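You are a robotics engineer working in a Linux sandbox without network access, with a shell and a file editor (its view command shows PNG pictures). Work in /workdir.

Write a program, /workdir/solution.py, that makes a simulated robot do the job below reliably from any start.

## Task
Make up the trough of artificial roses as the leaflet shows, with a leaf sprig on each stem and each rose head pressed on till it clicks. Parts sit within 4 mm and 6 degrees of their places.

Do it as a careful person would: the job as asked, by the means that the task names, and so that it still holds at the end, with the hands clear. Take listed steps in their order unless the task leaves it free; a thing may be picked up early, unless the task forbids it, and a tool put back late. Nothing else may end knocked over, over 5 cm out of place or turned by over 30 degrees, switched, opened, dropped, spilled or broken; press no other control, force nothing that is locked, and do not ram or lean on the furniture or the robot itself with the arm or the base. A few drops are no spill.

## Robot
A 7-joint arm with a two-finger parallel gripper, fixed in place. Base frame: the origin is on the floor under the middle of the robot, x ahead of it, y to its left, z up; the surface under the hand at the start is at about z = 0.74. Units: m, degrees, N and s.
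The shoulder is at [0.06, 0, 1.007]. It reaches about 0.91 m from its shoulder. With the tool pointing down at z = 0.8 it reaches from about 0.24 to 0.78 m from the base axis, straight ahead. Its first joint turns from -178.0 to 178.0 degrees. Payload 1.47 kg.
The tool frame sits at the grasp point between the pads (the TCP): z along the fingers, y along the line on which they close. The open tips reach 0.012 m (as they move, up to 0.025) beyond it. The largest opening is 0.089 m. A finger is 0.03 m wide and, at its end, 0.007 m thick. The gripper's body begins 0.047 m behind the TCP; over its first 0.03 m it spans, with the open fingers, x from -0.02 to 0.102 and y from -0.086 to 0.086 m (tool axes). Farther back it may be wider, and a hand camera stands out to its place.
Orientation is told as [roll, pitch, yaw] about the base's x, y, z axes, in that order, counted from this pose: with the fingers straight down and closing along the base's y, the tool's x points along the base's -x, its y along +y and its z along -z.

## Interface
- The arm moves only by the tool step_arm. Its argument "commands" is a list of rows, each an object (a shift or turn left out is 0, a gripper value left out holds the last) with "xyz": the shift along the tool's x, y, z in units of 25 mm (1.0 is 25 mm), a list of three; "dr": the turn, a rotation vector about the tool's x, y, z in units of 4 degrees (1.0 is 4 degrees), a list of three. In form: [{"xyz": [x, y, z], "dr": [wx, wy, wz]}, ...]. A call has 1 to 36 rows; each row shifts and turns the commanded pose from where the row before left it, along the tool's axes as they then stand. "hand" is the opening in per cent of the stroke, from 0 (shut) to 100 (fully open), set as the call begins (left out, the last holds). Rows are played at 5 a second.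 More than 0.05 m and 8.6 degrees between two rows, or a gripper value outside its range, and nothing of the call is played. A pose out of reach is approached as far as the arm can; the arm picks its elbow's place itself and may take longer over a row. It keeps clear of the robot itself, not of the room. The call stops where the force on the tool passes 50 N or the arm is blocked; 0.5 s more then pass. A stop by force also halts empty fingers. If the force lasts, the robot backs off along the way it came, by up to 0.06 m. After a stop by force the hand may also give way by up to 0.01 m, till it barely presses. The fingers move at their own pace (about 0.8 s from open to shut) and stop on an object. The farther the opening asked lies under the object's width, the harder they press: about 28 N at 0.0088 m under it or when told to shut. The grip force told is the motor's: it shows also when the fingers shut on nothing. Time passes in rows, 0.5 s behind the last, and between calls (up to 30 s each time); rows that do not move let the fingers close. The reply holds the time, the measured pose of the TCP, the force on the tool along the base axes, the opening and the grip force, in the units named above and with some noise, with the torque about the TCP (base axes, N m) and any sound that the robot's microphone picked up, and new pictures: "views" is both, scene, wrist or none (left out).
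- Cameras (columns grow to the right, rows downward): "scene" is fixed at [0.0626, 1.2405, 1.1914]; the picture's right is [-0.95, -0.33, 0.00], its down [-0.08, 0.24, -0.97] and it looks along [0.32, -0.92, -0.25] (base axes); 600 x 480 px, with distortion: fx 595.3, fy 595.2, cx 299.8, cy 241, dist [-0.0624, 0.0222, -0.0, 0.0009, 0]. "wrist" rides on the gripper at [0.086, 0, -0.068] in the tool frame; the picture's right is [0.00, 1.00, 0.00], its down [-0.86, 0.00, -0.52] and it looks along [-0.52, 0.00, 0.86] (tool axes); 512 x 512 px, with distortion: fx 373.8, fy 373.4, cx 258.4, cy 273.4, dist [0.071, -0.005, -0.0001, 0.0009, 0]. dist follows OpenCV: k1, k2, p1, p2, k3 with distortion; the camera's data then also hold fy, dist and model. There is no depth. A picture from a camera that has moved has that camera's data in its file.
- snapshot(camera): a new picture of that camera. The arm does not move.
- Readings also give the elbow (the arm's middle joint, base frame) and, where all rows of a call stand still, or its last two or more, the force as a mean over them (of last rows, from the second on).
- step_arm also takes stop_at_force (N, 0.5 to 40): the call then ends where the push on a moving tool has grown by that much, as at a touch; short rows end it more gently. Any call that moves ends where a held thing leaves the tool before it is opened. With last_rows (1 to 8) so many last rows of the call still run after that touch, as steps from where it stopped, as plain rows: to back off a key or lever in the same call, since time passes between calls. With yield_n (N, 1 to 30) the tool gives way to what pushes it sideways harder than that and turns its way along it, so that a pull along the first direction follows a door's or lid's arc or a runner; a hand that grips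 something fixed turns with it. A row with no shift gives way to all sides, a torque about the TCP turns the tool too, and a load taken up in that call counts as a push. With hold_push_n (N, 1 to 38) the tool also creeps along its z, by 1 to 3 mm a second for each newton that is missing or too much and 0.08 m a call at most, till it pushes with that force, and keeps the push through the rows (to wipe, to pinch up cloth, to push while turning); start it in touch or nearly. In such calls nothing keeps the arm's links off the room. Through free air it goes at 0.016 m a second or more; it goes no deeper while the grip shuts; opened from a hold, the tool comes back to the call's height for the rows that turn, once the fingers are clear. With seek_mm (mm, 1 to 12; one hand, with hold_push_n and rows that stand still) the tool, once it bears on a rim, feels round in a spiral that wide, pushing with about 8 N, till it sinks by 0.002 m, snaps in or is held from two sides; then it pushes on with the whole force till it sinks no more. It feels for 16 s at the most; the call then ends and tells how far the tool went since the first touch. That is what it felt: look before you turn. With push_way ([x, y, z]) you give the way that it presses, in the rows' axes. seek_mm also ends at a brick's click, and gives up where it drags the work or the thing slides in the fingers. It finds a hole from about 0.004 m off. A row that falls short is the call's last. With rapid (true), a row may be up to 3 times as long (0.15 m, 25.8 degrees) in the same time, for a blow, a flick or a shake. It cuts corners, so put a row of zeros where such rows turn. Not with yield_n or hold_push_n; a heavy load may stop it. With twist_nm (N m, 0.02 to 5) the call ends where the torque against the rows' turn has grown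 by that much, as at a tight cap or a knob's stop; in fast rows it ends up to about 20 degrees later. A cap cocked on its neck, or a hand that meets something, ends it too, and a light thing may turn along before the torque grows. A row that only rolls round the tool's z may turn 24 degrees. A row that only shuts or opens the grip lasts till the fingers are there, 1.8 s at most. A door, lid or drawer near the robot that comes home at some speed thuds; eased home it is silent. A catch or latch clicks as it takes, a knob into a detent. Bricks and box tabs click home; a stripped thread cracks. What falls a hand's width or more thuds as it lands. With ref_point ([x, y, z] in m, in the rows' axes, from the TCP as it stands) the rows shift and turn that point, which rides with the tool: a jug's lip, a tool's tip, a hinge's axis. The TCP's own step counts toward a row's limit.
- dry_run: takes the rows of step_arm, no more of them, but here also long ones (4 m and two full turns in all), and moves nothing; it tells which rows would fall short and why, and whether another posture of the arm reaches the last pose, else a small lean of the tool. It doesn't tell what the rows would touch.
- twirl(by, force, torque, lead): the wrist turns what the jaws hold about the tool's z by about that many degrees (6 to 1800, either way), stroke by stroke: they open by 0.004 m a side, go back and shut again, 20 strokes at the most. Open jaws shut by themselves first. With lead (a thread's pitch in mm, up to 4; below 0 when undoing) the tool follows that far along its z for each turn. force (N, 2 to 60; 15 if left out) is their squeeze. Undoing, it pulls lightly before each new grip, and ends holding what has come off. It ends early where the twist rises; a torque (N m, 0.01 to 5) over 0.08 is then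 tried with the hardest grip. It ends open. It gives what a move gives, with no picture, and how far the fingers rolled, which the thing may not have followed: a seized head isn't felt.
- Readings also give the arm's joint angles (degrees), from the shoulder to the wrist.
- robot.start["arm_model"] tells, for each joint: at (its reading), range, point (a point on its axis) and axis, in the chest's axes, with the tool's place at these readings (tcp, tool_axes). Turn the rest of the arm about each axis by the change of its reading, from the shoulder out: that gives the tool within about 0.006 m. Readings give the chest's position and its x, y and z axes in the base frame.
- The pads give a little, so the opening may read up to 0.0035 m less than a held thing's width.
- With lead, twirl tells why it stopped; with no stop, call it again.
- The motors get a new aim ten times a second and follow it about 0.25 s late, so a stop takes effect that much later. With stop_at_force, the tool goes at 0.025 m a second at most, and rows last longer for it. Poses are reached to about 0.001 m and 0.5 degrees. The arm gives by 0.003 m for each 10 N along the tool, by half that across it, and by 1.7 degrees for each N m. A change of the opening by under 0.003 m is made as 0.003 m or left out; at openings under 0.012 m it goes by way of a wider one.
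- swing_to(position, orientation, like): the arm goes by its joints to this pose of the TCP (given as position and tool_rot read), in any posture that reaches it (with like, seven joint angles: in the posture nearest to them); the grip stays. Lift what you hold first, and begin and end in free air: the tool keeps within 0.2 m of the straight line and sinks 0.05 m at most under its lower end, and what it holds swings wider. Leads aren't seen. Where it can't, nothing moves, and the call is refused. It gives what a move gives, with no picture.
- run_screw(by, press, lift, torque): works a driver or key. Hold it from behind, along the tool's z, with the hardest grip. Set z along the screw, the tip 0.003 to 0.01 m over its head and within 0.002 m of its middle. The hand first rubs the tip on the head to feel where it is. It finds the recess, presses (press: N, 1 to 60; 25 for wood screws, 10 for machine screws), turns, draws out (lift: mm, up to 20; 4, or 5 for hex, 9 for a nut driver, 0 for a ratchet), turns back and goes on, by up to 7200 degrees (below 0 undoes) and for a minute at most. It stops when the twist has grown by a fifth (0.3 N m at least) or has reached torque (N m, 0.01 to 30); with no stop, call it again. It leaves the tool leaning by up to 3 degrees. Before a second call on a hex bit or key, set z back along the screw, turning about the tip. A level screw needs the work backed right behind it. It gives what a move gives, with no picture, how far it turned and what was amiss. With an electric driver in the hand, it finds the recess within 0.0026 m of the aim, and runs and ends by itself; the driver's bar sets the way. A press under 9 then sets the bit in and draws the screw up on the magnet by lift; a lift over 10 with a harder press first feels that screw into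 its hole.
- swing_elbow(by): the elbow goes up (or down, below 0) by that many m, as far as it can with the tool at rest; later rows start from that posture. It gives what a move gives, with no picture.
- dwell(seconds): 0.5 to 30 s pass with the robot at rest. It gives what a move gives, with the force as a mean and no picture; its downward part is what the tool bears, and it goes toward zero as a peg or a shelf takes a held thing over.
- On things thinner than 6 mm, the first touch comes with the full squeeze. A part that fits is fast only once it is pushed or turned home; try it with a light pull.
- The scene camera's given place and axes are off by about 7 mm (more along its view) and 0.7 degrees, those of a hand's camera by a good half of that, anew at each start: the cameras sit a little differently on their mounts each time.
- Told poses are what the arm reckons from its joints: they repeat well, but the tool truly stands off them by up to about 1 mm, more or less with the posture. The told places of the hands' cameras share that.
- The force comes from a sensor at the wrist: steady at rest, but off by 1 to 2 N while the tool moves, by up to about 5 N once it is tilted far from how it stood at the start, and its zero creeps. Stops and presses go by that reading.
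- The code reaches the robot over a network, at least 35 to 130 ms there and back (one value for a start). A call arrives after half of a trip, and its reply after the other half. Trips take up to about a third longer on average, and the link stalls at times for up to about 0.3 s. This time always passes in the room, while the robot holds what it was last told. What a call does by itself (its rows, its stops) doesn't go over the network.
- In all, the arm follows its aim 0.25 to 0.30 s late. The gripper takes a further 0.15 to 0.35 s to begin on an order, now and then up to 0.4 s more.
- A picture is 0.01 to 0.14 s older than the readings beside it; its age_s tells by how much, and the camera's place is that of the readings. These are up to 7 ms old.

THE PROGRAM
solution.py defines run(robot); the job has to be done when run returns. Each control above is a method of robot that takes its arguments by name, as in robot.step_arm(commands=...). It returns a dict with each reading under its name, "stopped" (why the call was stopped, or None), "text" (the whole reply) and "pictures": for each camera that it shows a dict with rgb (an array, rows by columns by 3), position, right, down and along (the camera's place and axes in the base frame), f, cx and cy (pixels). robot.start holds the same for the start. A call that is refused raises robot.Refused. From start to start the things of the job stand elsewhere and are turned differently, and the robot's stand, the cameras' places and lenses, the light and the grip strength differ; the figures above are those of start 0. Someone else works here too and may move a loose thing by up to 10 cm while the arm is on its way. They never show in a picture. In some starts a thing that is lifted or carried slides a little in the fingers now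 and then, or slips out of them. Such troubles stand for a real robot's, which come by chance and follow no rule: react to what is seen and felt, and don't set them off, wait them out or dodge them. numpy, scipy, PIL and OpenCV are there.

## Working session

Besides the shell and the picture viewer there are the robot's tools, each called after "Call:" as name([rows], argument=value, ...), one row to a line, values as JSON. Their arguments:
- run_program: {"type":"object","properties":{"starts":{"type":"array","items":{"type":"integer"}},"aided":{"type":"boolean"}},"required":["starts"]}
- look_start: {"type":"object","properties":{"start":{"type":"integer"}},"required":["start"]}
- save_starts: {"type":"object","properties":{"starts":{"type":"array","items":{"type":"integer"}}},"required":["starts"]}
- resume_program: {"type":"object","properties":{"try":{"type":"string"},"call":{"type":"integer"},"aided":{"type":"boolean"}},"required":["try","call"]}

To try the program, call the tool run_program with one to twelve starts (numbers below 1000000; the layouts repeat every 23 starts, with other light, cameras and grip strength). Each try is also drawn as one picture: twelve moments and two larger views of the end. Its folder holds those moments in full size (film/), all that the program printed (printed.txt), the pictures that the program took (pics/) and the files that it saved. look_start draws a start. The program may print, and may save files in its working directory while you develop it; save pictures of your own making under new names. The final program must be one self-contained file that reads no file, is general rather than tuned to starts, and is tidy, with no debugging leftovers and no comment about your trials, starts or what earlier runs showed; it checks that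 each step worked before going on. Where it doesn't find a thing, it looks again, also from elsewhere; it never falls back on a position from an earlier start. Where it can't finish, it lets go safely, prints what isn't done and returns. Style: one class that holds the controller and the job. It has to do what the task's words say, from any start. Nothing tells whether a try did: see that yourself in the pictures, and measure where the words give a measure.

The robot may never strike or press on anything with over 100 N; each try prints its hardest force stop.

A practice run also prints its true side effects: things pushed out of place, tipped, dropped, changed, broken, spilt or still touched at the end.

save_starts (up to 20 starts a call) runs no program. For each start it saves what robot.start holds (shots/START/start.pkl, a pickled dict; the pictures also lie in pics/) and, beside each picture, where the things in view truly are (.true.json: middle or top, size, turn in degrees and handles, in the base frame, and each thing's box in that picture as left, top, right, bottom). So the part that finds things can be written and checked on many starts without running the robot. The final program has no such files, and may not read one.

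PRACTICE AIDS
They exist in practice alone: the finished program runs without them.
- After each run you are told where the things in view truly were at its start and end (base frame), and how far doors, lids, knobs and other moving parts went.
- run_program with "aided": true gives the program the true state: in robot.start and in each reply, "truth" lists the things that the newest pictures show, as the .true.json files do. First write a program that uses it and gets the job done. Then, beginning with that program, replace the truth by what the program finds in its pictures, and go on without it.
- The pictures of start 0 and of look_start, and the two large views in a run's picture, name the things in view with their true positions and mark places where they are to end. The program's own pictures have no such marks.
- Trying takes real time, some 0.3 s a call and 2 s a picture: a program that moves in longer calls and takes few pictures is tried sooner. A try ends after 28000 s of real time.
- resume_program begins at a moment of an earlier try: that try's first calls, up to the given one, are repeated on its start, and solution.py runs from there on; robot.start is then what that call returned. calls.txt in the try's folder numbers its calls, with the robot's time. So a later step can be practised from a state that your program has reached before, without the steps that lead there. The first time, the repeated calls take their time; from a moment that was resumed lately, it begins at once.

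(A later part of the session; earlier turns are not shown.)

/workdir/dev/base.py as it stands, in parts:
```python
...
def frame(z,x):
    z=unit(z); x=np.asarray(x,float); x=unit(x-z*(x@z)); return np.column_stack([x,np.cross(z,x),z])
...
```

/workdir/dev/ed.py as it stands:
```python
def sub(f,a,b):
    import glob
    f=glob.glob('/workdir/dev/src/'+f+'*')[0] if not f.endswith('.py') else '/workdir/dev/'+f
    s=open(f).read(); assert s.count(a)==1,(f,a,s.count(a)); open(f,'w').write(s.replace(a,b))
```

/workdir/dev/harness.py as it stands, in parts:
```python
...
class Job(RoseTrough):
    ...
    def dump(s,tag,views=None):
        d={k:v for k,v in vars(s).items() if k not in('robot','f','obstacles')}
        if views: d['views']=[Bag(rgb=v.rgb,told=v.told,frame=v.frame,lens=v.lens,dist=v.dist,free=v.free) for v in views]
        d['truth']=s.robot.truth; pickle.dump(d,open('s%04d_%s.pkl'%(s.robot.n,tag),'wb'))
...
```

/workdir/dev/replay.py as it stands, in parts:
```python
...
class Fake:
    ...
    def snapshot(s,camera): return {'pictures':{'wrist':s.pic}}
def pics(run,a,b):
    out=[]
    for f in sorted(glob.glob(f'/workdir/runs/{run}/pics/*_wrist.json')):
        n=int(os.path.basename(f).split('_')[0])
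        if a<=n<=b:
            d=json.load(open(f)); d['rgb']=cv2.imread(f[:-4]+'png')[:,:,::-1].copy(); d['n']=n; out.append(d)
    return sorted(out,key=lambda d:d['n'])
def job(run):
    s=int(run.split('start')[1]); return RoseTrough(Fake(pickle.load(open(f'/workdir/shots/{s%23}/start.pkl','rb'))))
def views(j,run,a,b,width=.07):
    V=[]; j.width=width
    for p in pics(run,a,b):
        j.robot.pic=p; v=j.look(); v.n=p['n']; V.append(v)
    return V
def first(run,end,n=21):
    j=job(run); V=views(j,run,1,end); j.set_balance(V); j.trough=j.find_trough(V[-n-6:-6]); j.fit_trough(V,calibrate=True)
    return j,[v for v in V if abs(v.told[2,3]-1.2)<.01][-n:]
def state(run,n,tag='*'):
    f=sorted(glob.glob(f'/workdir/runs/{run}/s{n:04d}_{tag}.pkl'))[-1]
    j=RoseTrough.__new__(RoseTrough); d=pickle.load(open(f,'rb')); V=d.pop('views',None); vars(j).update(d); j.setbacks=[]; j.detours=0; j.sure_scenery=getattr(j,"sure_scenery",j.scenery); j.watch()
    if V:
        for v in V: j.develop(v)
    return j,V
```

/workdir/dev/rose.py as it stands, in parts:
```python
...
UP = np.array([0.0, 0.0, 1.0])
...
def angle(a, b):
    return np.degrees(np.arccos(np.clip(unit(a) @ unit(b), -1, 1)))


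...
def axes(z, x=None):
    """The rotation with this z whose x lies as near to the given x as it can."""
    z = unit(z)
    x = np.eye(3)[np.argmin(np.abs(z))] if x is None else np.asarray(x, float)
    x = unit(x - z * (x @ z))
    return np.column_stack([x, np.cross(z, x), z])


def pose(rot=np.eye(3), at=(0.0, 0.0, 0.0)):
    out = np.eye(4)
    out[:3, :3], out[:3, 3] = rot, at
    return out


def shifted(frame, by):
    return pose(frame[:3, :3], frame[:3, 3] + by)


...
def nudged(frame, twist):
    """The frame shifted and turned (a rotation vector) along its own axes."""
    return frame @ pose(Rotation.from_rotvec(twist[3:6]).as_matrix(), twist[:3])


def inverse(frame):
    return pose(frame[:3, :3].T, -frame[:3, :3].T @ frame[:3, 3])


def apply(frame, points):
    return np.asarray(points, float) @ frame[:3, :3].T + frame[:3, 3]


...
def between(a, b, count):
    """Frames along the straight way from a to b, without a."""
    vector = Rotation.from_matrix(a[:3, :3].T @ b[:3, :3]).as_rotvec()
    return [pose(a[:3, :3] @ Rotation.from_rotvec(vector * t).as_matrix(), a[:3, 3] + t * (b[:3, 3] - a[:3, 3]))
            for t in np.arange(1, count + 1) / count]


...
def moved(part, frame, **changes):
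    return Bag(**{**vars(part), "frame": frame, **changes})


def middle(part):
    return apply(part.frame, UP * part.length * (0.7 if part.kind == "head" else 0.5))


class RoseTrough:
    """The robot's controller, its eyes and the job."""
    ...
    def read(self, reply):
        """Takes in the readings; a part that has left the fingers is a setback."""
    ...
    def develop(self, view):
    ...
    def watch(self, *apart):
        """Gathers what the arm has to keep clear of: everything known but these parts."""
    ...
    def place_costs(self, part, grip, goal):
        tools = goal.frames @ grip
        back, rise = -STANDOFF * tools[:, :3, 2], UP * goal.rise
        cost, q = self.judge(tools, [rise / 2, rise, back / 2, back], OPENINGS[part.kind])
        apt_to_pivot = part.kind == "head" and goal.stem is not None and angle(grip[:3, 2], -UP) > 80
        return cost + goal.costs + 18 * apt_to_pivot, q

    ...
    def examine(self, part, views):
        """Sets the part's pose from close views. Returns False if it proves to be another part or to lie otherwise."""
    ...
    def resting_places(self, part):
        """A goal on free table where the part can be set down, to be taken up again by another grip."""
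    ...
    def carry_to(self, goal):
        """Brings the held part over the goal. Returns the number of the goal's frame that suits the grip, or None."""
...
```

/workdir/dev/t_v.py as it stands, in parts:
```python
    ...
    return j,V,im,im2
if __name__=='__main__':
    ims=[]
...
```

```bash
cd /workdir/dev; cat src/30_cam.py | sed -n '1,101p'; cat src/75_look.py
```

```text
    # ---------------------------------------------------------------- pictures

    @staticmethod
    def told_camera(picture):
        rot = Rotation.from_matrix(np.column_stack([picture["right"], picture["down"], picture["along"]]))
        return pose(rot.as_matrix(), picture["position"])

    def view_of(self, picture):
        """The picture with its camera, and with maps of its brightness and of the job's colours."""
        lens = np.array([[picture["f"], 0, picture["cx"]], [0, picture.get("fy", picture["f"]), picture["cy"]], [0, 0, 1.0]])
        told = self.told_camera(picture)
        return self.develop(Bag(rgb=np.asarray(picture["rgb"]), told=told, frame=told, lens=lens,
                                dist=np.array(picture.get("dist", np.zeros(5)), float)))

    def develop(self, view):
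        red, green, blue = np.moveaxis(np.log(cv2.GaussianBlur(view.rgb * self.balance, (0, 0), 0.7) + 6), 2, 0)
        ramp = lambda x, low, high: np.clip((x - low) / (high - low), 0, 1)
        plant = ramp(green - red + (green - blue) / 2, 0.19, 0.32) * ramp(green - blue, 0.14, 0.28)
        petal = ramp(red - green, 0.15, 0.4) * ramp(blue - green, 0.0, 0.12)
        maps = {"plant": plant, "petal": petal, "pale": (1 - plant) * (1 - petal), "grey": view.rgb.mean(2) / 255,
                "olive": ramp(green - blue, 0.04, 0.14) * ramp(green - red, -0.1, -0.03),
                "wood": ramp(red - green, 0.07, 0.13) * ramp(green - blue, 0.12, 0.2)}
        vars(view).update({name: np.uint8(255 * values + 0.5) for name, values in maps.items()})
        return view

    @staticmethod
    def lookup(image, uv):
        """The image's values, from 0 to 1, at these pixels."""
        return cv2.remap(image, uv, None, cv2.INTER_LINEAR, borderMode=cv2.BORDER_REPLICATE) / np.float32(255)

    def look(self):
        """A view of the room from the wrist; its in_hand is the same picture as a view of the held part, in the tool's frame."""
        view = self.view_of(self.robot.snapshot(camera="wrist")["pictures"]["wrist"])
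        view.frame = view.told @ self.camera_error
        in_hand = moved(view, self.mount @ self.camera_error, free=np.zeros(view.grey.shape, np.uint8))
        in_hand.free[4:-2, 2:-2] = 1
        for outline in self.finger_outlines(self.width):
            self.blank(in_hand, outline, 1)
        view.free, view.in_hand = in_hand.free.copy(), in_hand
        for _, points in self.held.pieces if self.held else ():
            points = apply(self.held.frame, points)
            if apply(inverse(in_hand.frame), points)[:, 2].min() > 0.01:
                self.blank(view, apply(self.tool, points), 13)
        return view

    def blank(self, view, points, rim):
        """Marks the patch of the picture that these points span, with a rim (pixels), as hidden."""
        hull = cv2.convexHull(self.pixels(view, points).astype(np.int32))
        cv2.fillConvexPoly(view.free, hull, 0)
        cv2.polylines(view.free, [hull], True, 0, rim)

    @staticmethod
    def knuckle(width):
        """The y and z of a finger's outer pivot."""
        y = width / 2 + 0.026
        return y, np.sqrt(0.055 ** 2 - (y - 0.035) ** 2) - 0.0909

    def finger_outlines(self, width, slack=0.002):
        y, z = self.knuckle(width)
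        profile = ((width / 2 - slack, z + 0.061 + slack), (width / 2 + 0.008 + slack, z + 0.061 + slack),
                   (width / 2 + 0.018 + slack, z + 0.035), (width / 2 - slack, z - 0.01), (y + 0.025, z - 0.01))
        return [[(x, side * a, b) for x in (-0.015 - slack, 0.015 + slack) for a, b in profile] for side in (-1, 1)]

    def set_balance(self, views):
        """Takes the colour cast out, so that the table is grey."""
        pixels = np.vstack([view.rgb[40:330:6, ::6].reshape(-1, 3) for view in views]).astype(np.float32) + 1
        tints = np.log(pixels / pixels[:, 1:2])
        tint = np.median(tints, 0)
        for width in (0.1, 0.05, 0.03):
            tint = tints[np.abs(tints - tint).max(1) < width].mean(0)
        self.balance = np.exp(tint.mean() - tint).astype(np.float32)
        for view in views:
            self.develop(view)

    @staticmethod
    def pixels(view, points):
        local = (np.asarray(points, float) - view.frame[:3, 3]) @ view.frame[:3, :3]
        depth = np.maximum(local[..., 2], 1e-3)
        x, y = np.clip(local[..., 0] / depth, -2, 2), np.clip(local[..., 1] / depth, -2, 2)
        k1, k2, p1, p2, k3 = view.dist
        r2 = x * x + y * y
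        bend = 1 + r2 * (k1 + r2 * (k2 + r2 * k3))
        u = x * bend + 2 * p1 * x * y + p2 * (r2 + 2 * x * x)
        v = y * bend + p1 * (r2 + 2 * y * y) + 2 * p2 * x * y
        return np.stack([view.lens[0, 0] * u + view.lens[0, 2], view.lens[1, 1] * v + view.lens[1, 2]], -1)

    @staticmethod
    def rays(view, pixels):
        flat = cv2.undistortPoints(np.array(pixels, float).reshape(-1, 1, 2), view.lens, view.dist).reshape(-1, 2)
        return unit(np.c_[flat, np.ones(len(flat))] @ view.frame[:3, :3].T).reshape(np.shape(pixels)[:-1] + (3,))

    def on_level(self, view, pixels, height):
        """Where these pixels' rays meet the level plane at that height."""
        rays, eye = self.rays(view, pixels), view.frame[:3, 3]
        return eye + rays * ((height - eye[2]) / np.minimum(rays[..., 2:], -1e-6))

    def eye_pose(self, eye, target, top):
        """The tool's frame that puts the camera at eye, aimed at target, with the picture's top toward top."""
        along = unit(target - eye)
        return pose(axes(along, np.cross(along, top)), eye) @ inverse(self.mount)

    # ---------------------------------------------------------------- looking about

    def look_from(self, targets):
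        """Views from those of these tool frames that can be reached."""
        views = []
        for target in targets:
            distance, degrees = gap(self.aim, target)
            if degrees < 40 and self.nearby(target):
                if self.play(between(self.aim, target, int(max(distance / (0.025 if self.held else 0.04), degrees / 7)) + 1)):
                    continue
            else:
                q, reached = self.solve(target)
                if not reached[0] or self.clearance(q, self.width, self.held)[0] < 0.012:
                    continue
                self.travel(target)
            views.append(self.look())
        return views

    def overhead(self, azimuth, radius):
        """The tool's frame that has the camera look straight down from there; close to the robot it is turned sideways."""
        eye = (self.shoulder + radius * level(azimuth)) * [1, 1, 0] + UP * 1.2
        return self.eye_pose(eye, eye - UP, level(azimuth + 90 * (radius < 0.47)))

    def look_at_trough(self):
        """Views of the trough from above."""
        self.watch()
        places = self.sockets_of(self.trough)[::2] - self.shoulder
        radii = np.clip(np.linalg.norm(places[:, :2], axis=1) + [[0.0], [-0.11]], [[0.44], [0.36]], [[0.74], [0.63]])
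        stations = sorted(zip(radii.flat, [bearing(place) for place in places] * 2), reverse=True)
        return self.look_from([self.overhead(azimuth, radius) for radius, azimuth in stations])

    def follow_trough(self, views, calibrate=False):
        """Sets where the trough stands now, though it may have been moved."""
        found = self.find_trough(views)
        if found is not None:
            self.move_trough(found @ pose(turn(UP, 180 * (found[:3, 0] @ self.trough[:3, 0] < 0))))
        if not self.fit_trough(views, calibrate):
            raise RuntimeError("the trough is out of sight")

    def seek_trough(self):
        """Looks for the trough, beginning where the room's camera shows green and pink things."""
        room = self.view_of(self.robot.snapshot(camera="scene")["pictures"]["scene"])
        spots = self.on_level(room, np.vstack([np.argwhere(room.pale < 128)[:, ::-1], [0, 0]]), TABLE + 0.03) - self.shoulder
        spots = spots[np.linalg.norm(spots[:, :2], axis=1) < 0.9]
        first = bearing(np.median(spots, 0) if len(spots) else self.tool[:3, 3] - self.shoulder)
        views = []
        for aside in (0, 20, -20, -45, 45, 70, -70):
            azimuth = np.clip(first + aside, -WIDEST_BEARING, WIDEST_BEARING)
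            views += self.look_from([self.overhead(azimuth, radius) for radius in (0.52, 0.62)])
            self.set_balance(views)
            self.trough = self.find_trough(views)
            if self.trough is not None:
                return views
        raise RuntimeError("the trough is nowhere to be seen")

    def survey(self):
        """Looks the whole work place over from above, from other places each time."""
        self.watch()
        self.grip(0.07)
        first = self.table is None
        extra = self.seek_trough() if first else []
        centre = bearing(self.trough[:3, 3] - self.shoulder)
        asides, radii = SURVEYS[self.surveys % 2]
        self.surveys += 1
        views = self.look_from([self.overhead(centre + aside, radius) for k, radius in enumerate(radii[::-1])
                                for aside in asides[::(-1) ** k] if abs(centre + aside) < WIDEST_BEARING])
        if first:
            above = (self.shoulder + 0.52 * level(centre)) * [1, 1, 0] + UP * 1.08
            extra += self.look_from([pose(axes(-UP, level(centre + yaw)), above) for yaw in (-150, -90, -30, 30, 90, 150)])
            self.set_balance(views + extra)
        self.follow_trough(views + extra, calibrate=first)
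        return views

    def look_around(self, point):
        """Views of the point from here and from three places close by, with the tool turned as it is."""
        home, views = self.aim, [self.look()]
        eye = views[0].frame
        distance = max(0.165, apply(inverse(eye), point)[2] + 0.015)
        for across, down in ((-0.045, -0.015), (0, -0.06), (0.045, -0.015)):
            for back, up in ((0, 0), (0, 0.03), (0.04, 0), (0.04, 0.05), (0, 0.08), (0.07, 0.09)):
                target = shifted(home, point - apply(eye, [across, down, distance + back]) + UP * up)
                if self.nearby(target):
                    self.line(target)
                    views.append(self.look())
                    break
        return views

    def return_to(self, target):
        if self.nearby(target):
            self.line(target)
        else:
            self.travel(target, self.q)
```

```bash
cd /workdir/dev; cat > t_held.py <<'E'
"""replays the head grips of aided runs; caches (job, held, views, logged errs)"""
import sys,re,glob,pickle,os,copy
from replay import *
def cases(runs):
    for run in runs:
        L=open(f'/workdir/runs/{run}/log.txt').read().split('\n'); cur=None
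        for l in L:
            m=re.match(r'(\d+) \d+s PLAN (\w+) (\w+) socket (\w+) \[(.*?)\].*theta (\d+)',l)
            if m:
                if cur and cur.held: yield cur
                cur=Bag(run=run,n=int(m[1]),variant=m[2],at=np.array(m[5].split(),float),theta=int(m[6]),held=[],exam=None) if m[3]=='head' else None
            if not cur: continue
            m=re.match(r'(\d+) \d+s  examine (\d)',l)
            if m: cur.exam=(int(m[1]),int(m[2]))
            m=re.match(r'(\d+) \d+s  held b([\d.]+) w([\d.]+) g\d+ shift \[(.*?)\] ([\d.]+)deg err\[(.*?)\] tilt([\d.]+)/(\d+)',l)
            if m and len(cur.held)<4: cur.held.append(Bag(n=int(m[1]),w=float(m[3])/1000,shift=np.array(m[4].split(),float),err=np.array(m[6].split(),float),tilt=float(m[7]),true=int(m[8])))
        if cur and cur.held: yield cur
def load(c):
    j,_=state(c.run,c.n,'choose'); j.robot=Fake(None); j.held=None
    part=min(j.loose,key=lambda p:np.linalg.norm(middle(p)-c.at)); V=views(j,c.run,c.n,c.exam[0],.054)[-c.exam[1]:]; j.examine(part,V)
    H=[]
    for k,h in enumerate(c.held):
        vs=views(j,c.run,h.n-5,h.n,h.w)[-(2 if k==2 else 1):]; H.append([v.in_hand for v in vs])
        if not k: j.tool=vs[0].told@inverse(j.mount)
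    own=inverse(j.tool)@part.frame; height=inverse(own)[2,3]
    sq=axes(own[:3,2]*[1,0,1],np.cross(own[:3,2],[0,1,0])); frame=pose(sq,apply(own,height*UP)*[1,0,1]-sq[:,2]*height)
    return j,part,frame,H
def trial(j,part,frame,H,f):
    j.held=moved(part,frame,floor=-1.0,socket=None,gripped=frame,first_seen=None,misses=0); out=[]
    for vs in H: f(j,vs); out.append(j.held.frame.copy())
    return out
if __name__=='__main__':
    runs=sorted(os.path.basename(r) for r in glob.glob('/workdir/runs/02[2-5]_start*')); out=[]
    for c in cases(runs[int(sys.argv[1])::2]):
        try: j,part,frame,H=load(c)
        except Exception as e: print(c.run,c.n,repr(e)); continue
        F=trial(j,part,frame,H,RoseTrough.fit_held); fs=j.held.first_seen
        truth=[apply(f,UP*.022)-h.err/1000 for f,h in zip(F,c.held)]
        d=1000*(fs[:3,3]-frame[:3,3]) if fs is not None else np.zeros(3)
        rep=max(np.abs(1000*(b[:3,3]-a[:3,3])-h.shift).max() for a,b,h in zip([frame]+F,F,c.held))
        if np.linalg.norm(d)>3 or rep>1: print(c.run,c.n,c.variant,c.theta,'first',d.round(1),'replay diff %.1f'%rep,flush=True)
        S=[[Bag(rgb=v.rgb,frame=v.frame,lens=v.lens,dist=v.dist,free=v.free) for v in vs] for vs in H]
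        pickle.dump((c,j.balance,part,frame,S,truth,rep),open(f'/tmp/held/{c.run}_{c.n}.pkl','wb'))
E
mkdir -p /tmp/held; df -h /tmp | tail -1; export OMP_NUM_THREADS=1; time (python3 t_held.py 0 > /tmp/h0.txt 2>&1 & python3 t_held.py 1 > /tmp/h1.txt 2>&1; wait); cat /tmp/h0.txt /tmp/h1.txt | cut -c1-150 | head -50; ls /tmp/held | wc -l
```

```text
/dev/vda        252G   30G   52G  37% /
022_start24 470 RuntimeError('the white head is no longer where it was')
022_start24 521 RuntimeError('the white head is no longer where it was')
022_start24 621 IndexError('index 2 is out of bounds for axis 0 with size 2')
022_start24 729 RuntimeError('the pink head is no longer where it was')
022_start24 784 purple 0 first [0. 0. 0.] replay diff 3.4
023_start33 676 IndexError('index 2 is out of bounds for axis 0 with size 2')
023_start33 729 RuntimeError('the pink head is no longer where it was')
023_start35 873 RuntimeError('the white head is no longer where it was')
023_start35 925 RuntimeError('the white head is no longer where it was')
023_start35 1027 RuntimeError('the pink head is no longer where it was')
023_start47 1219 RuntimeError('the white head is no longer where it was')
023_start47 1274 IndexError('index 2 is out of bounds for axis 0 with size 2')
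023_start47 1375 RuntimeError('the pink head is no longer where it was')
023_start47 1450 IndexError('index 2 is out of bounds for axis 0 with size 2')
023_start47 1631 IndexError('list index out of range')
024_start39 560 RuntimeError('the white head is no longer where it was')
024_start39 612 RuntimeError('the white head is no longer where it was')
024_start39 663 IndexError('index 2 is out of bounds for axis 0 with size 2')
024_start39 719 IndexError('index 2 is out of bounds for axis 0 with size 2')
024_start39 774 RuntimeError('the purple head is no longer where it was')
024_start53 464 RuntimeError('the white head is no longer where it was')
024_start53 515 RuntimeError('the white head is no longer where it was')
024_start53 568 RuntimeError('the pink head is no longer where it was')
024_start53 620 IndexError('index 2 is out of bounds for axis 0 with size 2')
024_start53 670 IndexError('index 2 is out of bounds for axis 0 with size 2')
024_start55 547 RuntimeError('the white head is no longer where it was')
024_start55 650 RuntimeError('the pink head is no longer where it was')
024_start55 705 RuntimeError('the pink head is no longer where it was')
024_start55 760 RuntimeError('the purple head is no longer where it was')
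024_start60 507 RuntimeError('the white head is no longer where it was')
024_start60 561 RuntimeError('the pink head is no longer where it was')
024_start60 612 IndexError('index 2 is out of bounds for axis 0 with size 2')
024_start60 664 purple 0 first [0. 0. 0.] replay diff 1.8
025_start64 481 RuntimeError('the white head is no longer where it was')
025_start64 532 RuntimeError('the white head is no longer where it was')
025_start64 756 RuntimeError('the pink head is no longer where it was')
025_start64 809 RuntimeError('the pink head is no longer where it was')
025_start64 952 RuntimeError('the white head is no longer where it was')
025_start64 1026 RuntimeError('the white head is no longer where it was')
025_start67 472 IndexError('index 2 is out of bounds for axis 0 with size 2')
025_start67 524 white 20 first [0. 0. 0.] replay diff 1.2
025_start67 576 IndexError('index 2 is out of bounds for axis 0 with size 2')
025_start67 629 RuntimeError('the pink head is no longer where it was')
025_start67 682 RuntimeError('the purple head is no longer where it was')
025_start69 606 RuntimeError('the white head is no longer where it was')
025_start69 710 RuntimeError('the pink head is no longer where it was')
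025_start69 762 RuntimeError('the purple head is no longer where it was')
025_start71 483 RuntimeError('the white head is no longer where it was')
025_start71 536 IndexError('index 2 is out of bounds for axis 0 with size 2')
025_start71 587 RuntimeError('the pink head is no longer where it was')
32
real	0m18.612s
user	0m33.385s
sys	0m0.959s
```

```bash
cd /workdir/runs; ls 025_start64/pics/*wrist.png | wc -l; grep -c snapshot 025_start64/calls.txt; ls 025_start64/pics | grep wrist.png | sort -n | awk -F_ '$1>528 && $1<560 {printf "%s ",$1}'; echo; grep snapshot 025_start64/calls.txt | awk '$1>528 && $1<560 {printf "%s ",$1}'; echo; cat 025_start64/pics/545_wrist.json | head -c 600; echo;  ls 024_start39/pics/*wrist.png | wc -l; grep -c snapshot 024_start39/calls.txt; ls 024_start39/pics | grep wrist.png | sort -n | tail -3
```

```text
396
396
529 531 533 536 538 540 543 545 547 549 551 
530 532 535 537 539 541 544 546 548 551 553 555 557 559 
{"position": [0.3404, 0.6094, 1.0752], "right": [0.8538, -0.5206, -0.0026], "down": [-0.4476, -0.7367, 0.5069], "along": [-0.2658, -0.4317, -0.862], "f": 373.8, "cx": 258.4, "cy": 273.4, "fy": 373.4, "dist": [0.071, -0.005, -0.0001, 0.0009, 0], "model": "radial", "age_s": 0.04}
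308
308
887_wrist.png
889_wrist.png
891_wrist.png
```

```bash
cd /workdir/dev; python3 - <<'E'
s=open('replay.py').read()
old=s[s.index('def pics('):s.index('def job(')]
new='''def pics(run,a,b):
    """wrist pictures of the calls a..b (k-th file = k-th wrist snapshot)"""
    out=[]; files=sorted(glob.glob(f'/workdir/runs/{run}/pics/*_wrist.json'),key=lambda f:int(os.path.basename(f).split('_')[0]))[1:]
    calls=[int(l.split()[0]) for l in open(f'/workdir/runs/{run}/calls.txt') if 'snapshot' in l][1:]
    if len(calls)!=len(files): print('pics/calls',run,len(files),len(calls))
    for f,n in zip(files,calls):
        if a<=n<=b:
            d=json.load(open(f)); d['rgb']=cv2.imread(f[:-4]+'png')[:,:,::-1].copy(); d['n']=n; out.append(d)
    return out
'''
open('replay.py','w').write(s.replace(old,new))
E
rm /tmp/held/*; export OMP_NUM_THREADS=1; time (python3 t_held.py 0 > /tmp/h0.txt 2>&1 & python3 t_held.py 1 > /tmp/h1.txt 2>&1; wait); cat /tmp/h0.txt /tmp/h1.txt | cut -c1-150 | uniq | head -30; ls /tmp/held | wc -l
```

```text
022_start24 571 pink 0 first [-2.1 -0.   2.3] replay diff 0.1
022_start24 621 pink 130 first [ 3.3  0.  -2.3] replay diff 0.3
023_start33 624 white 0 first [-1.6  0.2  2.8] replay diff 0.7
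023_start35 925 white 0 first [-1.8 -0.2  2.8] replay diff 0.8
023_start47 1375 pink 130 first [ 3.2 -0.1 -2.1] replay diff 0.1
023_start47 1631 pink 60 first [ 2.6 -0.1 -1.6] replay diff 0.1
024_start39 663 pink 0 first [-1.8  0.   2.6] replay diff 0.0
024_start53 620 pink 60 first [ 3.2 -0.2 -2.3] replay diff 0.0
024_start53 670 purple 0 first [-1.9 -0.   2.6] replay diff 0.6
024_start55 705 pink 30 first [ 2.3  0.1 -0.8] replay diff 1.0
025_start64 532 white 40 first [-4.2 -0.1  7.5] replay diff 0.5
025_start64 864 RuntimeError('the purple head is no longer where it was')
022_start52 481 white 0 first [-2.  -0.3  2.7] replay diff 1.7
023_start48 589 white 0 first [-1.2  0.   2.2] replay diff 1.1
025_start65 689 purple 0 first [-1.3  0.1  2.8] replay diff 0.1
025_start68 700 purple 0 first [-2.5  0.2  2.4] replay diff 0.2
025_start70 711 pink 130 first [ 3.  -0.8 -1.7] replay diff 0.4
025_start72 617 pink 0 first [-3.2 -0.   2.9] replay diff 0.7
129
real	0m56.362s
user	1m47.226s
sys	0m1.752s
```

```bash
cd /workdir/dev; cat > t_held2.py <<'E'
import glob,pickle,sys
from t_held import *
def variant(fresh_slides,fresh_reaches,prior):
    def f(self,views):
        held=self.held
        anchor = pose(axes(held.gripped[:3, 2], held.frame[:3, 0]), held.gripped[:3, 3])
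        pivot = pose(axes(anchor[:3, 2], np.cross([0, 1, 0], anchor[:3, 2])), apply(anchor, UP * apply(inverse(anchor), 0.012 * UP)[2]))
        spread, freedom, slides = SLIDES[held.kind]; reaches=(0.006, 0.004, 0.003, 0.002, 0.0012, 0.0012)
        if held.first_seen is None: slides=slides if fresh_slides else (); reaches=fresh_reaches or reaches
        guesses=[]
        for slide in (0,*slides):
            there = nudged(pivot, np.eye(6)[freedom] * slide)
            guess = moved(held, there @ inverse(pivot) @ anchor)
            guess.borne = self.fit(guess, views, spread, there, reaches); guesses.append(guess)
        guesses[0].evidence += prior * len(views)
        best = max(guesses, key=lambda guess: guess.evidence)
        if best.borne > 0.35:
            held.first_seen = best.frame if held.first_seen is None else held.first_seen
            held.frame = best.frame @ inverse(held.first_seen) @ anchor
    return f
VAR={'old':variant(True,None,4),'noslide':variant(False,None,4),'short':variant(False,(.003,.002,.0012,.0012),4)}
j,_=state('025_start64',532,'choose'); E={k:[] for k in VAR}; names=[]
for f in sorted(glob.glob('/tmp/held/*.pkl')):
    c,j.balance,part,frame,S,truth,rep=pickle.load(open(f,'rb'))
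    if len(S)<4: continue
    for vs in S:
        for v in vs: j.develop(v)
    names.append(f'{c.run} {c.n} {c.variant} {c.theta}')
    for k,fn in VAR.items():
        F=trial(j,part,frame,S,fn); e=[1000*(apply(a,UP*.022)-t)@a[:3,:3] for a,t in zip(F,truth)]
        E[k].append([(np.hypot(*x[:2]),x[2]) for x in e])
for k,e in E.items():
    e=np.array(e); print(k,len(e),'lateral rms',np.sqrt((e[:,2:,0]**2).mean()).round(2),'axial mean/sd',e[:,2:,1].mean().round(2),e[:,2:,1].std().round(2))
    for n,x in zip(names,e):
        if x[2:,0].max()>2.2 or np.abs(x[2:,1]).max()>4: print('   ',n,x.round(1).tolist())
E
OMP_NUM_THREADS=1 timeout 550 python3 t_held2.py
```

```text
old 114 lateral rms 0.94 axial mean/sd 1.1 1.31
    023_start47 1631 pink 60 [[2.8, -0.3], [3.2, -0.8], [2.1, -0.1], [3.2, 0.1]]
    024_start60 664 purple 0 [[1.0, 1.3], [1.3, 1.3], [0.7, 1.0], [2.2, 2.4]]
    025_start64 532 white 40 [[0.5, 2.5], [1.6, 11.5], [2.9, 10.9], [2.1, 11.5]]
noslide 114 lateral rms 0.92 axial mean/sd 0.99 0.91
    023_start47 1631 pink 60 [[2.8, -0.3], [3.2, -0.8], [2.1, -0.1], [3.2, 0.1]]
    024_start60 664 purple 0 [[1.0, 1.3], [1.3, 1.3], [0.7, 1.0], [2.2, 2.4]]
    025_start64 532 white 40 [[0.5, 2.5], [1.2, 1.8], [2.5, 1.2], [1.8, 1.9]]
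short 114 lateral rms 0.92 axial mean/sd 0.99 0.91
    023_start47 1631 pink 60 [[2.8, -0.3], [3.2, -0.8], [2.1, -0.1], [3.2, 0.1]]
    024_start60 664 purple 0 [[1.0, 1.3], [1.4, 1.3], [0.7, 1.0], [2.2, 2.4]]
    025_start64 532 white 40 [[0.5, 2.5], [1.2, 1.8], [2.5, 1.2], [1.8, 1.8]]
```

```bash
cd /workdir/dev; python3 - <<'E'
from ed import sub
sub('80','''        guesses = []
        for slide in (0, *slides):
            there''','''        just_gripped = held.kind == "head" and held.first_seen is None
        guesses = []
        for slide in (0,) if just_gripped else (0, *slides):
            there''')
sub('80','''        k = self.carry_to(goal)
        if k is None:
            raise RuntimeError(f"the {self.held.name} can't be set down")
''','''        k = self.carry_to(goal)
        if k is None:
            # The fingertips may reach lower than the part; then they touch down first.
            goal.frames[:, 2, 3] += 0.012
            k = self.carry_to(goal)
        if k is None:
            raise RuntimeError(f"the {self.held.name} can't be set down")
''')
sub('80','between(rest, shifted(rest, -0.015 * UP), 15)','between(rest, shifted(rest, -0.024 * UP), 24)')
E
./build.sh
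cat > t_sd.py <<'E'
from t_held import *
c,bal,part,frame,S,truth,rep=pickle.load(open('/tmp/held/025_start64_532.pkl','rb'))
j,_=state('025_start64',532,'choose'); j.loose=[p for p in j.loose if np.linalg.norm(middle(p)-middle(part))>.02]
f=shifted(frame,[.009,0,-.015]); j.held=moved(part,f,floor=-1.0,socket=None,gripped=frame,first_seen=None,misses=0)
goal=j.resting_places(j.held); j.watch()
for up in (0,.012):
    goal.frames[:,2,3]+=up; t=time.time(); costs,q=j.place_costs(j.held,inverse(f),goal); k=costs.argmin(); print(up,costs[k],angle(goal.frames[k][:3,2],UP),time.time()-t)
E
OMP_NUM_THREADS=1 python3 t_sd.py; cat src/60_scene.py src/65_find.py src/68_map.py
```

```text
0 8.805240537436474 0.0 0.1380290985107422
0.012 3.712082102546549 0.0 0.16730165481567383

    # ---------------------------------------------------------------- the table and what stands on it

    def stereo(self, a, b, cell=0.0015):
        """The surface points that two views from the same height agree on, levelled by the table top."""
        eye, base = a.frame[:3, 3], (b.frame[:3, 3] - a.frame[:3, 3]) * [1, 1, 0]
        length, height = np.linalg.norm(base), eye[2] - TABLE
        lowest = -int(length * 0.8 / (height + 0.8) / cell)
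        count = (int(length * 0.28 / (height - 0.28) / cell) - lowest) // 16 * 16 + 16
        plane = apply(pose(axes(UP, base), eye + base / 2 - UP * height), self.grid(np.zeros(3), 0.36, cell))
        pictures, seen = [], []
        for view in (a, b):
            picture, free = self.sample(view, cv2.GaussianBlur(view.rgb, (0, 0), 0.7), plane)
            pictures.append(cv2.copyMakeBorder(np.uint8(255 * np.sqrt(picture)), 0, 0, lowest + count, -lowest, cv2.BORDER_CONSTANT))
            seen.append(free)
        matcher = cv2.StereoSGBM_create(lowest, count, 5, P1=600, P2=4000, disp12MaxDiff=1, preFilterCap=31, uniquenessRatio=12,
                                        speckleWindowSize=60, speckleRange=2, mode=cv2.STEREO_SGBM_MODE_SGBM_3WAY)
        size = len(plane)
        shift = matcher.compute(*pictures)[:, lowest + count:lowest + count + size] / 16
        column = np.arange(size) - shift
        good = (shift >= lowest) & seen[0] & (column >= 0) & (column < size)
        good &= np.take_along_axis(seen[1], np.clip(column, 0, size - 1).astype(int), 1)
        plane, shift = plane[good], shift[good] * cell
        terms, table = np.c_[(plane - eye)[:, :2], np.ones(len(plane))], np.zeros(3)
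        for thickness in (0.02, 0.01, 0.006, 0.004, 0.003):
            flat = np.abs(shift - terms @ table) < thickness * length / height
            if flat.sum() > 3000:
                table = np.linalg.lstsq(terms[flat], shift[flat], rcond=None)[0]
        shift -= terms @ table
        return plane + (eye - plane) * (shift / (length + shift))[:, None]

    @staticmethod
    def cells(points, cell):
        """A number for each little cube that holds any of these points; the next cube up has the next number."""
        return np.unique((np.round(points / cell).astype(np.int64) + 2048) @ [1 << 24, 1 << 12, 1])

    @staticmethod
    def centres(cells, cell):
        return (((cells[:, None] >> [24, 12, 0]) & 4095) - 2048) * cell

    def surfaces(self, views, cell=0.004):
        """The points of the table top and of all above it that several pairs of views agree on."""
        found = []
        for k, a in enumerate(views):
            for b in views[:k]:
                if 0.05 < gap(a.frame, b.frame)[0] < 0.155 and abs(a.frame[2, 3] - b.frame[2, 3]) < 0.01:
                    points = self.stereo(a, b)
                    found.append(self.cells(points[points[:, 2] > TABLE - 0.01], cell))
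        cells, votes = np.unique(np.concatenate(found), return_counts=True)
        stacked = votes * (np.diff(cells, prepend=0) == 1)
        near = votes + np.roll(stacked, -1) + np.roll(votes, 1) * (stacked > 0)
        return self.centres(cells[(votes >= 2) & (near >= 4)], cell)

    def carve(self, views, looks, cell=0.002):
        """The points above the table that have these looks in most views, and in which share of the views."""
        found = []
        for view in views:
            pixels = np.argwhere((getattr(view, looks) > 127) & (view.free > 0))[:, ::-1]
            if len(pixels):
                heights = np.arange(TABLE + 0.004, TABLE + 0.2, 2 * cell)
                found.append(self.cells(self.on_level(view, pixels, heights[:, None, None]).reshape(-1, 3), cell))
        cells, votes = np.unique(np.concatenate(found + [np.zeros(0, np.int64)]), return_counts=True)
        points = self.centres(cells[votes >= 3], cell)
        return points, self.share(views, looks, points)

    def share(self, views, looks, points):
        """How far each point has these looks, as a mean over the views in which the trough does not hide it."""
        total, count = np.zeros(len(points)), np.full(len(points), 0.3)
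        for view in views if len(points) else ():
            values, seen = self.sample(view, getattr(view, looks), points)
            if self.trough is not None:
                ray = view.frame[:3, 3] - points
                seen &= ~self.over_trough(points + ray * (RIM - points[:, 2:]) / ray[:, 2:]) | (points[:, 2] > FOAM - 0.001)
            total, count = total + values * seen, count + seen
        return total / count

    def over_trough(self, points, slack=0.0):
        return np.all(np.abs(apply(inverse(self.trough), points)[..., :2]) < TROUGH_HALF + slack, -1)

    def leaflets(self, cloud):
        """The leaning cards, of which the cloud holds only the lower part, in full; and the rest of the cloud."""
        cards = [np.zeros((0, 3))]
        for _ in range(3):
            high = cloud[(cloud[:, 2] > TABLE + 0.03) & ~self.over_trough(cloud, 0.01)]
            best = (0, None, None)
            for facing in np.arange(0, 360, 1.5):
                frame = axes(turn(level(facing), CARD_LEAN) @ UP, level(facing))
                counts = np.convolve(np.bincount(np.int64((high @ frame[:, 2] + 3) / 0.003), minlength=3), np.ones(3), "same")
                best = max(best, (counts.max(), frame, (counts.argmax() + 0.5) * 0.003 - 3), key=lambda entry: entry[0])
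            if not best[0]:
                break
            card = pose(best[1], best[1][:, 2] * best[2])
            local = apply(inverse(card), high)
            on_card = np.abs(local[:, 2]) < 0.006
            along = np.sort(local[on_card & (high[:, 2] > TABLE + 0.06), 0])
            along = max(np.split(along, np.flatnonzero(np.diff(along) > 0.03) + 1), key=len)
            if len(along) < 250:
                break
            local = apply(inverse(card), cloud)
            bare = local[(cloud[:, 2] < TABLE + 0.005) & (local[:, 2] < -0.01) & (local[:, 2] > -0.06), 0]
            unseen = max(0, CARD_WIDTH - np.ptp(along))
            before, after = (np.sort(np.r_[beyond[beyond > 0], np.full(21, unseen)])[20] for beyond in (along[0] - bare, bare - along[-1]))
            xs = np.arange(along[0] - before - 0.005, along[-1] + after + 0.01, 0.006)
            ys = (TABLE - card[2, 3]) / card[2, 1] + np.arange(0, CARD_HEIGHT, 0.006)
            cards.append(apply(card, [(x, y, 0) for x in xs for y in ys]))
            cloud = cloud[(local[:, 2] > 0.012) | (local[:, 0] < xs[0]) | (local[:, 0] > xs[-1])]
        return np.vstack(cards), cloud

    # ---------------------------------------------------------------- finding the loose parts

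    def bars(self, views, points, lengths, inside, outside):
        """Frames, best first and with x along them, between pairs of the points where this green pattern shows."""
        if not len(points):
            return []
        apart = np.triu(spatial.distance.cdist(points, points))
        pairs = np.argwhere((apart > lengths[0]) & (apart < lengths[1]))
        crowd = spatial.cKDTree(points)
        for share in (0.5, 0.25, 0.75):
            pairs = pairs[crowd.query(points[pairs[:, 0]] * share + points[pairs[:, 1]] * (1 - share))[0] < 0.009]
        if not len(pairs):
            return []
        odds = 1 / np.bincount(pairs.ravel())[pairs].sum(1)
        starts, ends = points[pairs[np.argsort(self.random.random(len(pairs)) / odds)[:12000]].T]
        x = unit(ends - starts)
        y = unit(np.cross(UP + [1e-3, 0, 0], x))
        centres = (starts + ends) / 2
        pattern = np.vstack([inside, outside])
        spots = centres[:, None] + pattern[:, :1] * x[:, None] + pattern[:, 1:] * y[:, None]
        green = self.share(views, "plant", spots.reshape(-1, 3)).reshape(spots.shape[:2])
        score = green[:, :len(inside)].mean(1) - green[:, len(inside):].mean(1)
        return [pose(np.column_stack([x[k], y[k], np.cross(x[k], y[k])]), centres[k]) for k in np.argsort(-score) if score[k] > 0.45]

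    def best_of(self, guesses, views, favour=0.2):
        """The guess that the views bear out best once it is fitted to them, with some favour for the first."""
        for guess in guesses:
            spread = (0.01, 0.01, 0.01, 0.2, 0.2, 0.2)
            if guess.kind == "stem" and guess.floor > TABLE:
                spread = (0.01, 0.01, 0.0003, 0.05, 0.05, 0.01)
            elif guess.kind == "head" and abs(guess.frame[2, 2]) > 0.9:
                spread = (0.01, 0.01, 0.01, 0.02, 0.02, 0.01)
            guess.borne = self.fit(guess, views, spread)
        guesses[0].evidence += favour * abs(guesses[0].evidence)
        return max(guesses, key=lambda guess: guess.evidence)

    def stem_along(self, views, bar):
        way, guesses = bar[:3, 0] * np.sign(bar[2, 0] + 1e-9), []
        if way[2] > 0.95:
            foot, floor = (SOCKET_FLOOR, FOAM) if self.over_trough(bar[:3, 3]) else (STAND_FLOOR, STAND_TOP)
            for variant in STEM_LENGTHS:
                guesses.append(new_part("stem", variant, pose(axes(way), bar[:3, 3] + way * (foot - bar[2, 3]) / way[2]), floor))
        else:
            line = bar[:3, 3] + np.arange(-100, 101)[:, None] * 0.002 * way
            labels = ndimage.label(ndimage.uniform_filter1d(self.share(views, "plant", line), 7) > 0.3)[0]
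            centre = line[labels == labels[100]].mean(0)
            guesses = [new_part("stem", variant, pose(axes(z), centre - z * length / 2))
                       for variant, length in STEM_LENGTHS.items() for z in (way, -way)]
        return self.best_of(guesses, views, 0)

    def sprig_along(self, views, bar):
        guesses = [new_part("sprig", "leaf", bar @ pose(turn([1, 0, 0], roll)) @ pose(at=-0.009 * UP)) for roll in (0, 180, 70, -70)]
        return self.best_of(guesses, views)

    def head_about(self, views, centre):
        coloured = self.share(views, "petal", centre + lathe((0.012, 0))).mean() > 0.35
        at = lambda z, by=0.0: new_part("head", "pink" if coloured else "white", pose(axes(z), centre + by - 0.031 * z))
        ways = [UP]
        for tilt in (LYING, 140, 180):
            cone = np.array([turn(level(a), tilt) @ UP for a in range(0, 360, 15)])
            calyx = sum(self.share(views, "plant", centre - depth * cone) for depth in (0.018, 0.024)) / 2
            ways += [cone[calyx.argmax()]] if calyx.max() > 0.25 else []
        ways = [z for z in ways if self.colour_of(at(z), views)]
        if not ways:
            return None
        shifts = [np.zeros(3)] + ([] if coloured else [0.014 * UP, -0.014 * UP, *(0.008 * level(a) for a in range(0, 360, 60))])
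        head = self.best_of([self.best_of([at(z, by) for by in shifts], views, 0) for z in ways], views)
        colour = self.colour_of(head, views)
        return new_part("head", colour, head.frame, borne=head.borne) if colour else None

    def colour_of(self, head, views):
        """White, pink or purple by the petals' mean colour; None if it is no rose's colour."""
        spots = apply(head.frame, lathe((0.005, 0.036), (0.01, 0.034), (0.013, 0.03), (0.017, 0.036)))
        total = np.full(3, 1e-6)
        for view in views:
            colour, seen = self.sample(view, view.rgb, spots)
            total += (seen * self.sample(view, getattr(view, head.pieces[-1][0]), spots)[0]) @ colour
        red, green, blue = np.log(total * self.balance)
        if head.variant != "white":
            return "purple" if blue - green > 0.68 else "pink"
        shade = 0.04 * (head.frame[2, 2] < 0.8)
        return "white" if -0.03 - shade < red - green < 0.09 and -0.18 < blue - green < 0.01 + shade else None

    def bumps(self, cloud, cell=0.004):
        """The middles of the round humps that are about as big as a head."""
        index = np.round((cloud[:, :2] - cloud[:, :2].min(0)) / cell).astype(int)
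        heights = np.full(index.max(0) + 1, TABLE)
        np.maximum.at(heights, tuple(index.T), cloud[:, 2])
        r = np.hypot(*np.mgrid[-9:10, -9:10]) * cell
        top = ndimage.percentile_filter(heights, 40, footprint=r < 0.017)
        rise = top - ndimage.percentile_filter(heights, 75, footprint=(r > 0.029) & (r < 0.037))
        rise = cv2.GaussianBlur(np.clip(rise, 0, 0.03), (0, 0), 2)
        peaks = np.argwhere((rise > 0.005) & (rise == ndimage.maximum_filter(rise, 9)))
        return np.c_[cloud[:, :2].min(0) + peaks * cell, top[tuple(peaks.T)] - 0.009]

    @staticmethod
    def lumps(points):
        """The middles of the places where these points crowd."""
        found = []
        while len(points) > 60:
            crowd = spatial.cKDTree(points).query_ball_point(points, 0.022, return_length=True)
            apart = np.linalg.norm((points - points[crowd.argmax()]) * [1, 1, 0.6], axis=1)
            if crowd.max() < 60:
                break
            found.append(points[apart < 0.022].mean(0))
            points = points[apart > 0.03]
        return found

    def find_parts(self, views, cloud, known):
        """The known loose parts and all others that show in these views."""
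        parts = list(known)

        def taken(point, others):
            """Whether one of the others lies there, or right above or below."""
            balls = np.vstack([apply(other.frame, other.balls[:, :3]) for other in others] + [-9 * UP])
            return np.linalg.norm((balls - point) * [1, 1, 0.3], axis=1).min() < 0.011

        def gather(kind, seeds, examine, least):
            tried = []
            for seed in seeds:
                at = seed if kind == "head" else seed[:3, 3]
                others = self.placed + [part for part in parts if part.kind == kind]
                if not taken(at, others) and all(np.linalg.norm(at - before) > 0.015 for before in tried):
                    tried.append(at)
                    part = examine([view for view in views if self.sample(view, view.grey, at)[1]], seed)
                    if part and part.borne > least and not taken(middle(part), others):
                        parts.append(part)
            alike = sorted((part for part in parts if part.kind == kind), key=lambda part: -part.borne)
            wanted = len(LEAFLET[kind]) - sum(part.kind == kind for part in self.placed)
            parts[:] = [part for part in parts if part.kind != kind] + alike[:wanted]

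        green, shares = self.carve(views, "plant")
        green = green[np.argsort(-shares)[:np.sum(shares > 0.6)]]
        green = green[np.unique(np.round(green / [0.006, 0.006, 0.012]), axis=0, return_index=True)[1]]
        rod = np.c_[np.linspace(-0.036, 0.036, 9), np.zeros(9)]
        rails = np.vstack([rod[::2] + [0, 0.008], rod[::2] - [0, 0.008]])
        gather("stem", self.bars(views, green, (0.06, 0.09), rod, rails), self.stem_along, 0.58)
        mirrored = lambda *spots: np.vstack([np.array(spots) * sides for sides in ([1, 1], [1, -1], [-1, 1], [-1, -1])])
        leaves = mirrored((0.003, 0.003), (0.016, 0.006), (0.026, 0.006), (0.035, 0.001))
        around = mirrored((0.004, 0.014), (0.022, 0.018), (0.045, 0.008))
        gather("sprig", self.bars(views, green, (0.045, 0.075), leaves, around), self.sprig_along, 0.63)
        petals, shares = self.carve(views, "petal", 0.004)
        humps = self.bumps(cloud[~self.over_trough(cloud, 0.006) | (cloud[:, 2] > RIM + 0.01)])
        gather("head", [*humps, *self.lumps(petals[shares > 0.7])], self.head_about, 0.55)
        return parts

    def table_outline(self, cloud, cell=0.008):
        """The edges of the table: the widest patch at its height, which leaves out the robot's own stand."""
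        cloud = cloud[cloud[:, 2] > TABLE - 0.005]
        index = np.round((cloud[:, :2] - cloud[:, :2].min(0)) / cell).astype(int)
        filled = np.zeros(index.max(0) + 1, bool)
        filled[tuple(index.T)] = True
        patches = ndimage.label(ndimage.binary_opening(filled, np.hypot(*np.mgrid[-3:4, -3:4]) < 3.3))[0][tuple(index.T)]
        flat = (cloud[:, 2] < TABLE + 0.005) & (patches > 0)
        return spatial.ConvexHull(cloud[flat & (patches == np.bincount(patches[flat]).argmax()), :2]).equations

    def map_out(self, views, known=()):
        """Finds the table's edge, the loose parts and all else that stands in the way."""
        cloud = self.surfaces(views)
        self.table = self.table_outline(cloud)
        cards, cloud = self.leaflets(cloud)
        self.loose = self.find_parts(views, cloud, known)
        cloud = cloud[(cloud[:, 2] > TABLE + 0.01) & ~self.over_trough(cloud, 0.008)]
        balls = np.vstack([self.balls_of(part) for part in self.loose + self.placed] + [[0, 0, -9, 0]])
        distance, nearest = spatial.cKDTree(balls[:, :3]).query(cloud)
        wooden = self.share(views, "wood", cloud) > 0.55
        apart = wooden | (distance - balls[nearest, 3] > 0.014)
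        cloud, sure = cloud[apart], (wooden | (cloud[:, 2] > TABLE + 0.035))[apart]
        solid = spatial.cKDTree(cloud).query_ball_point(cloud, 0.009, return_length=True) > 4
        self.scenery, self.sure_scenery = np.vstack([cards, cloud[solid]]), np.vstack([cards, cloud[solid & sure]])
        self.ground = TABLE
        self.watch()
```

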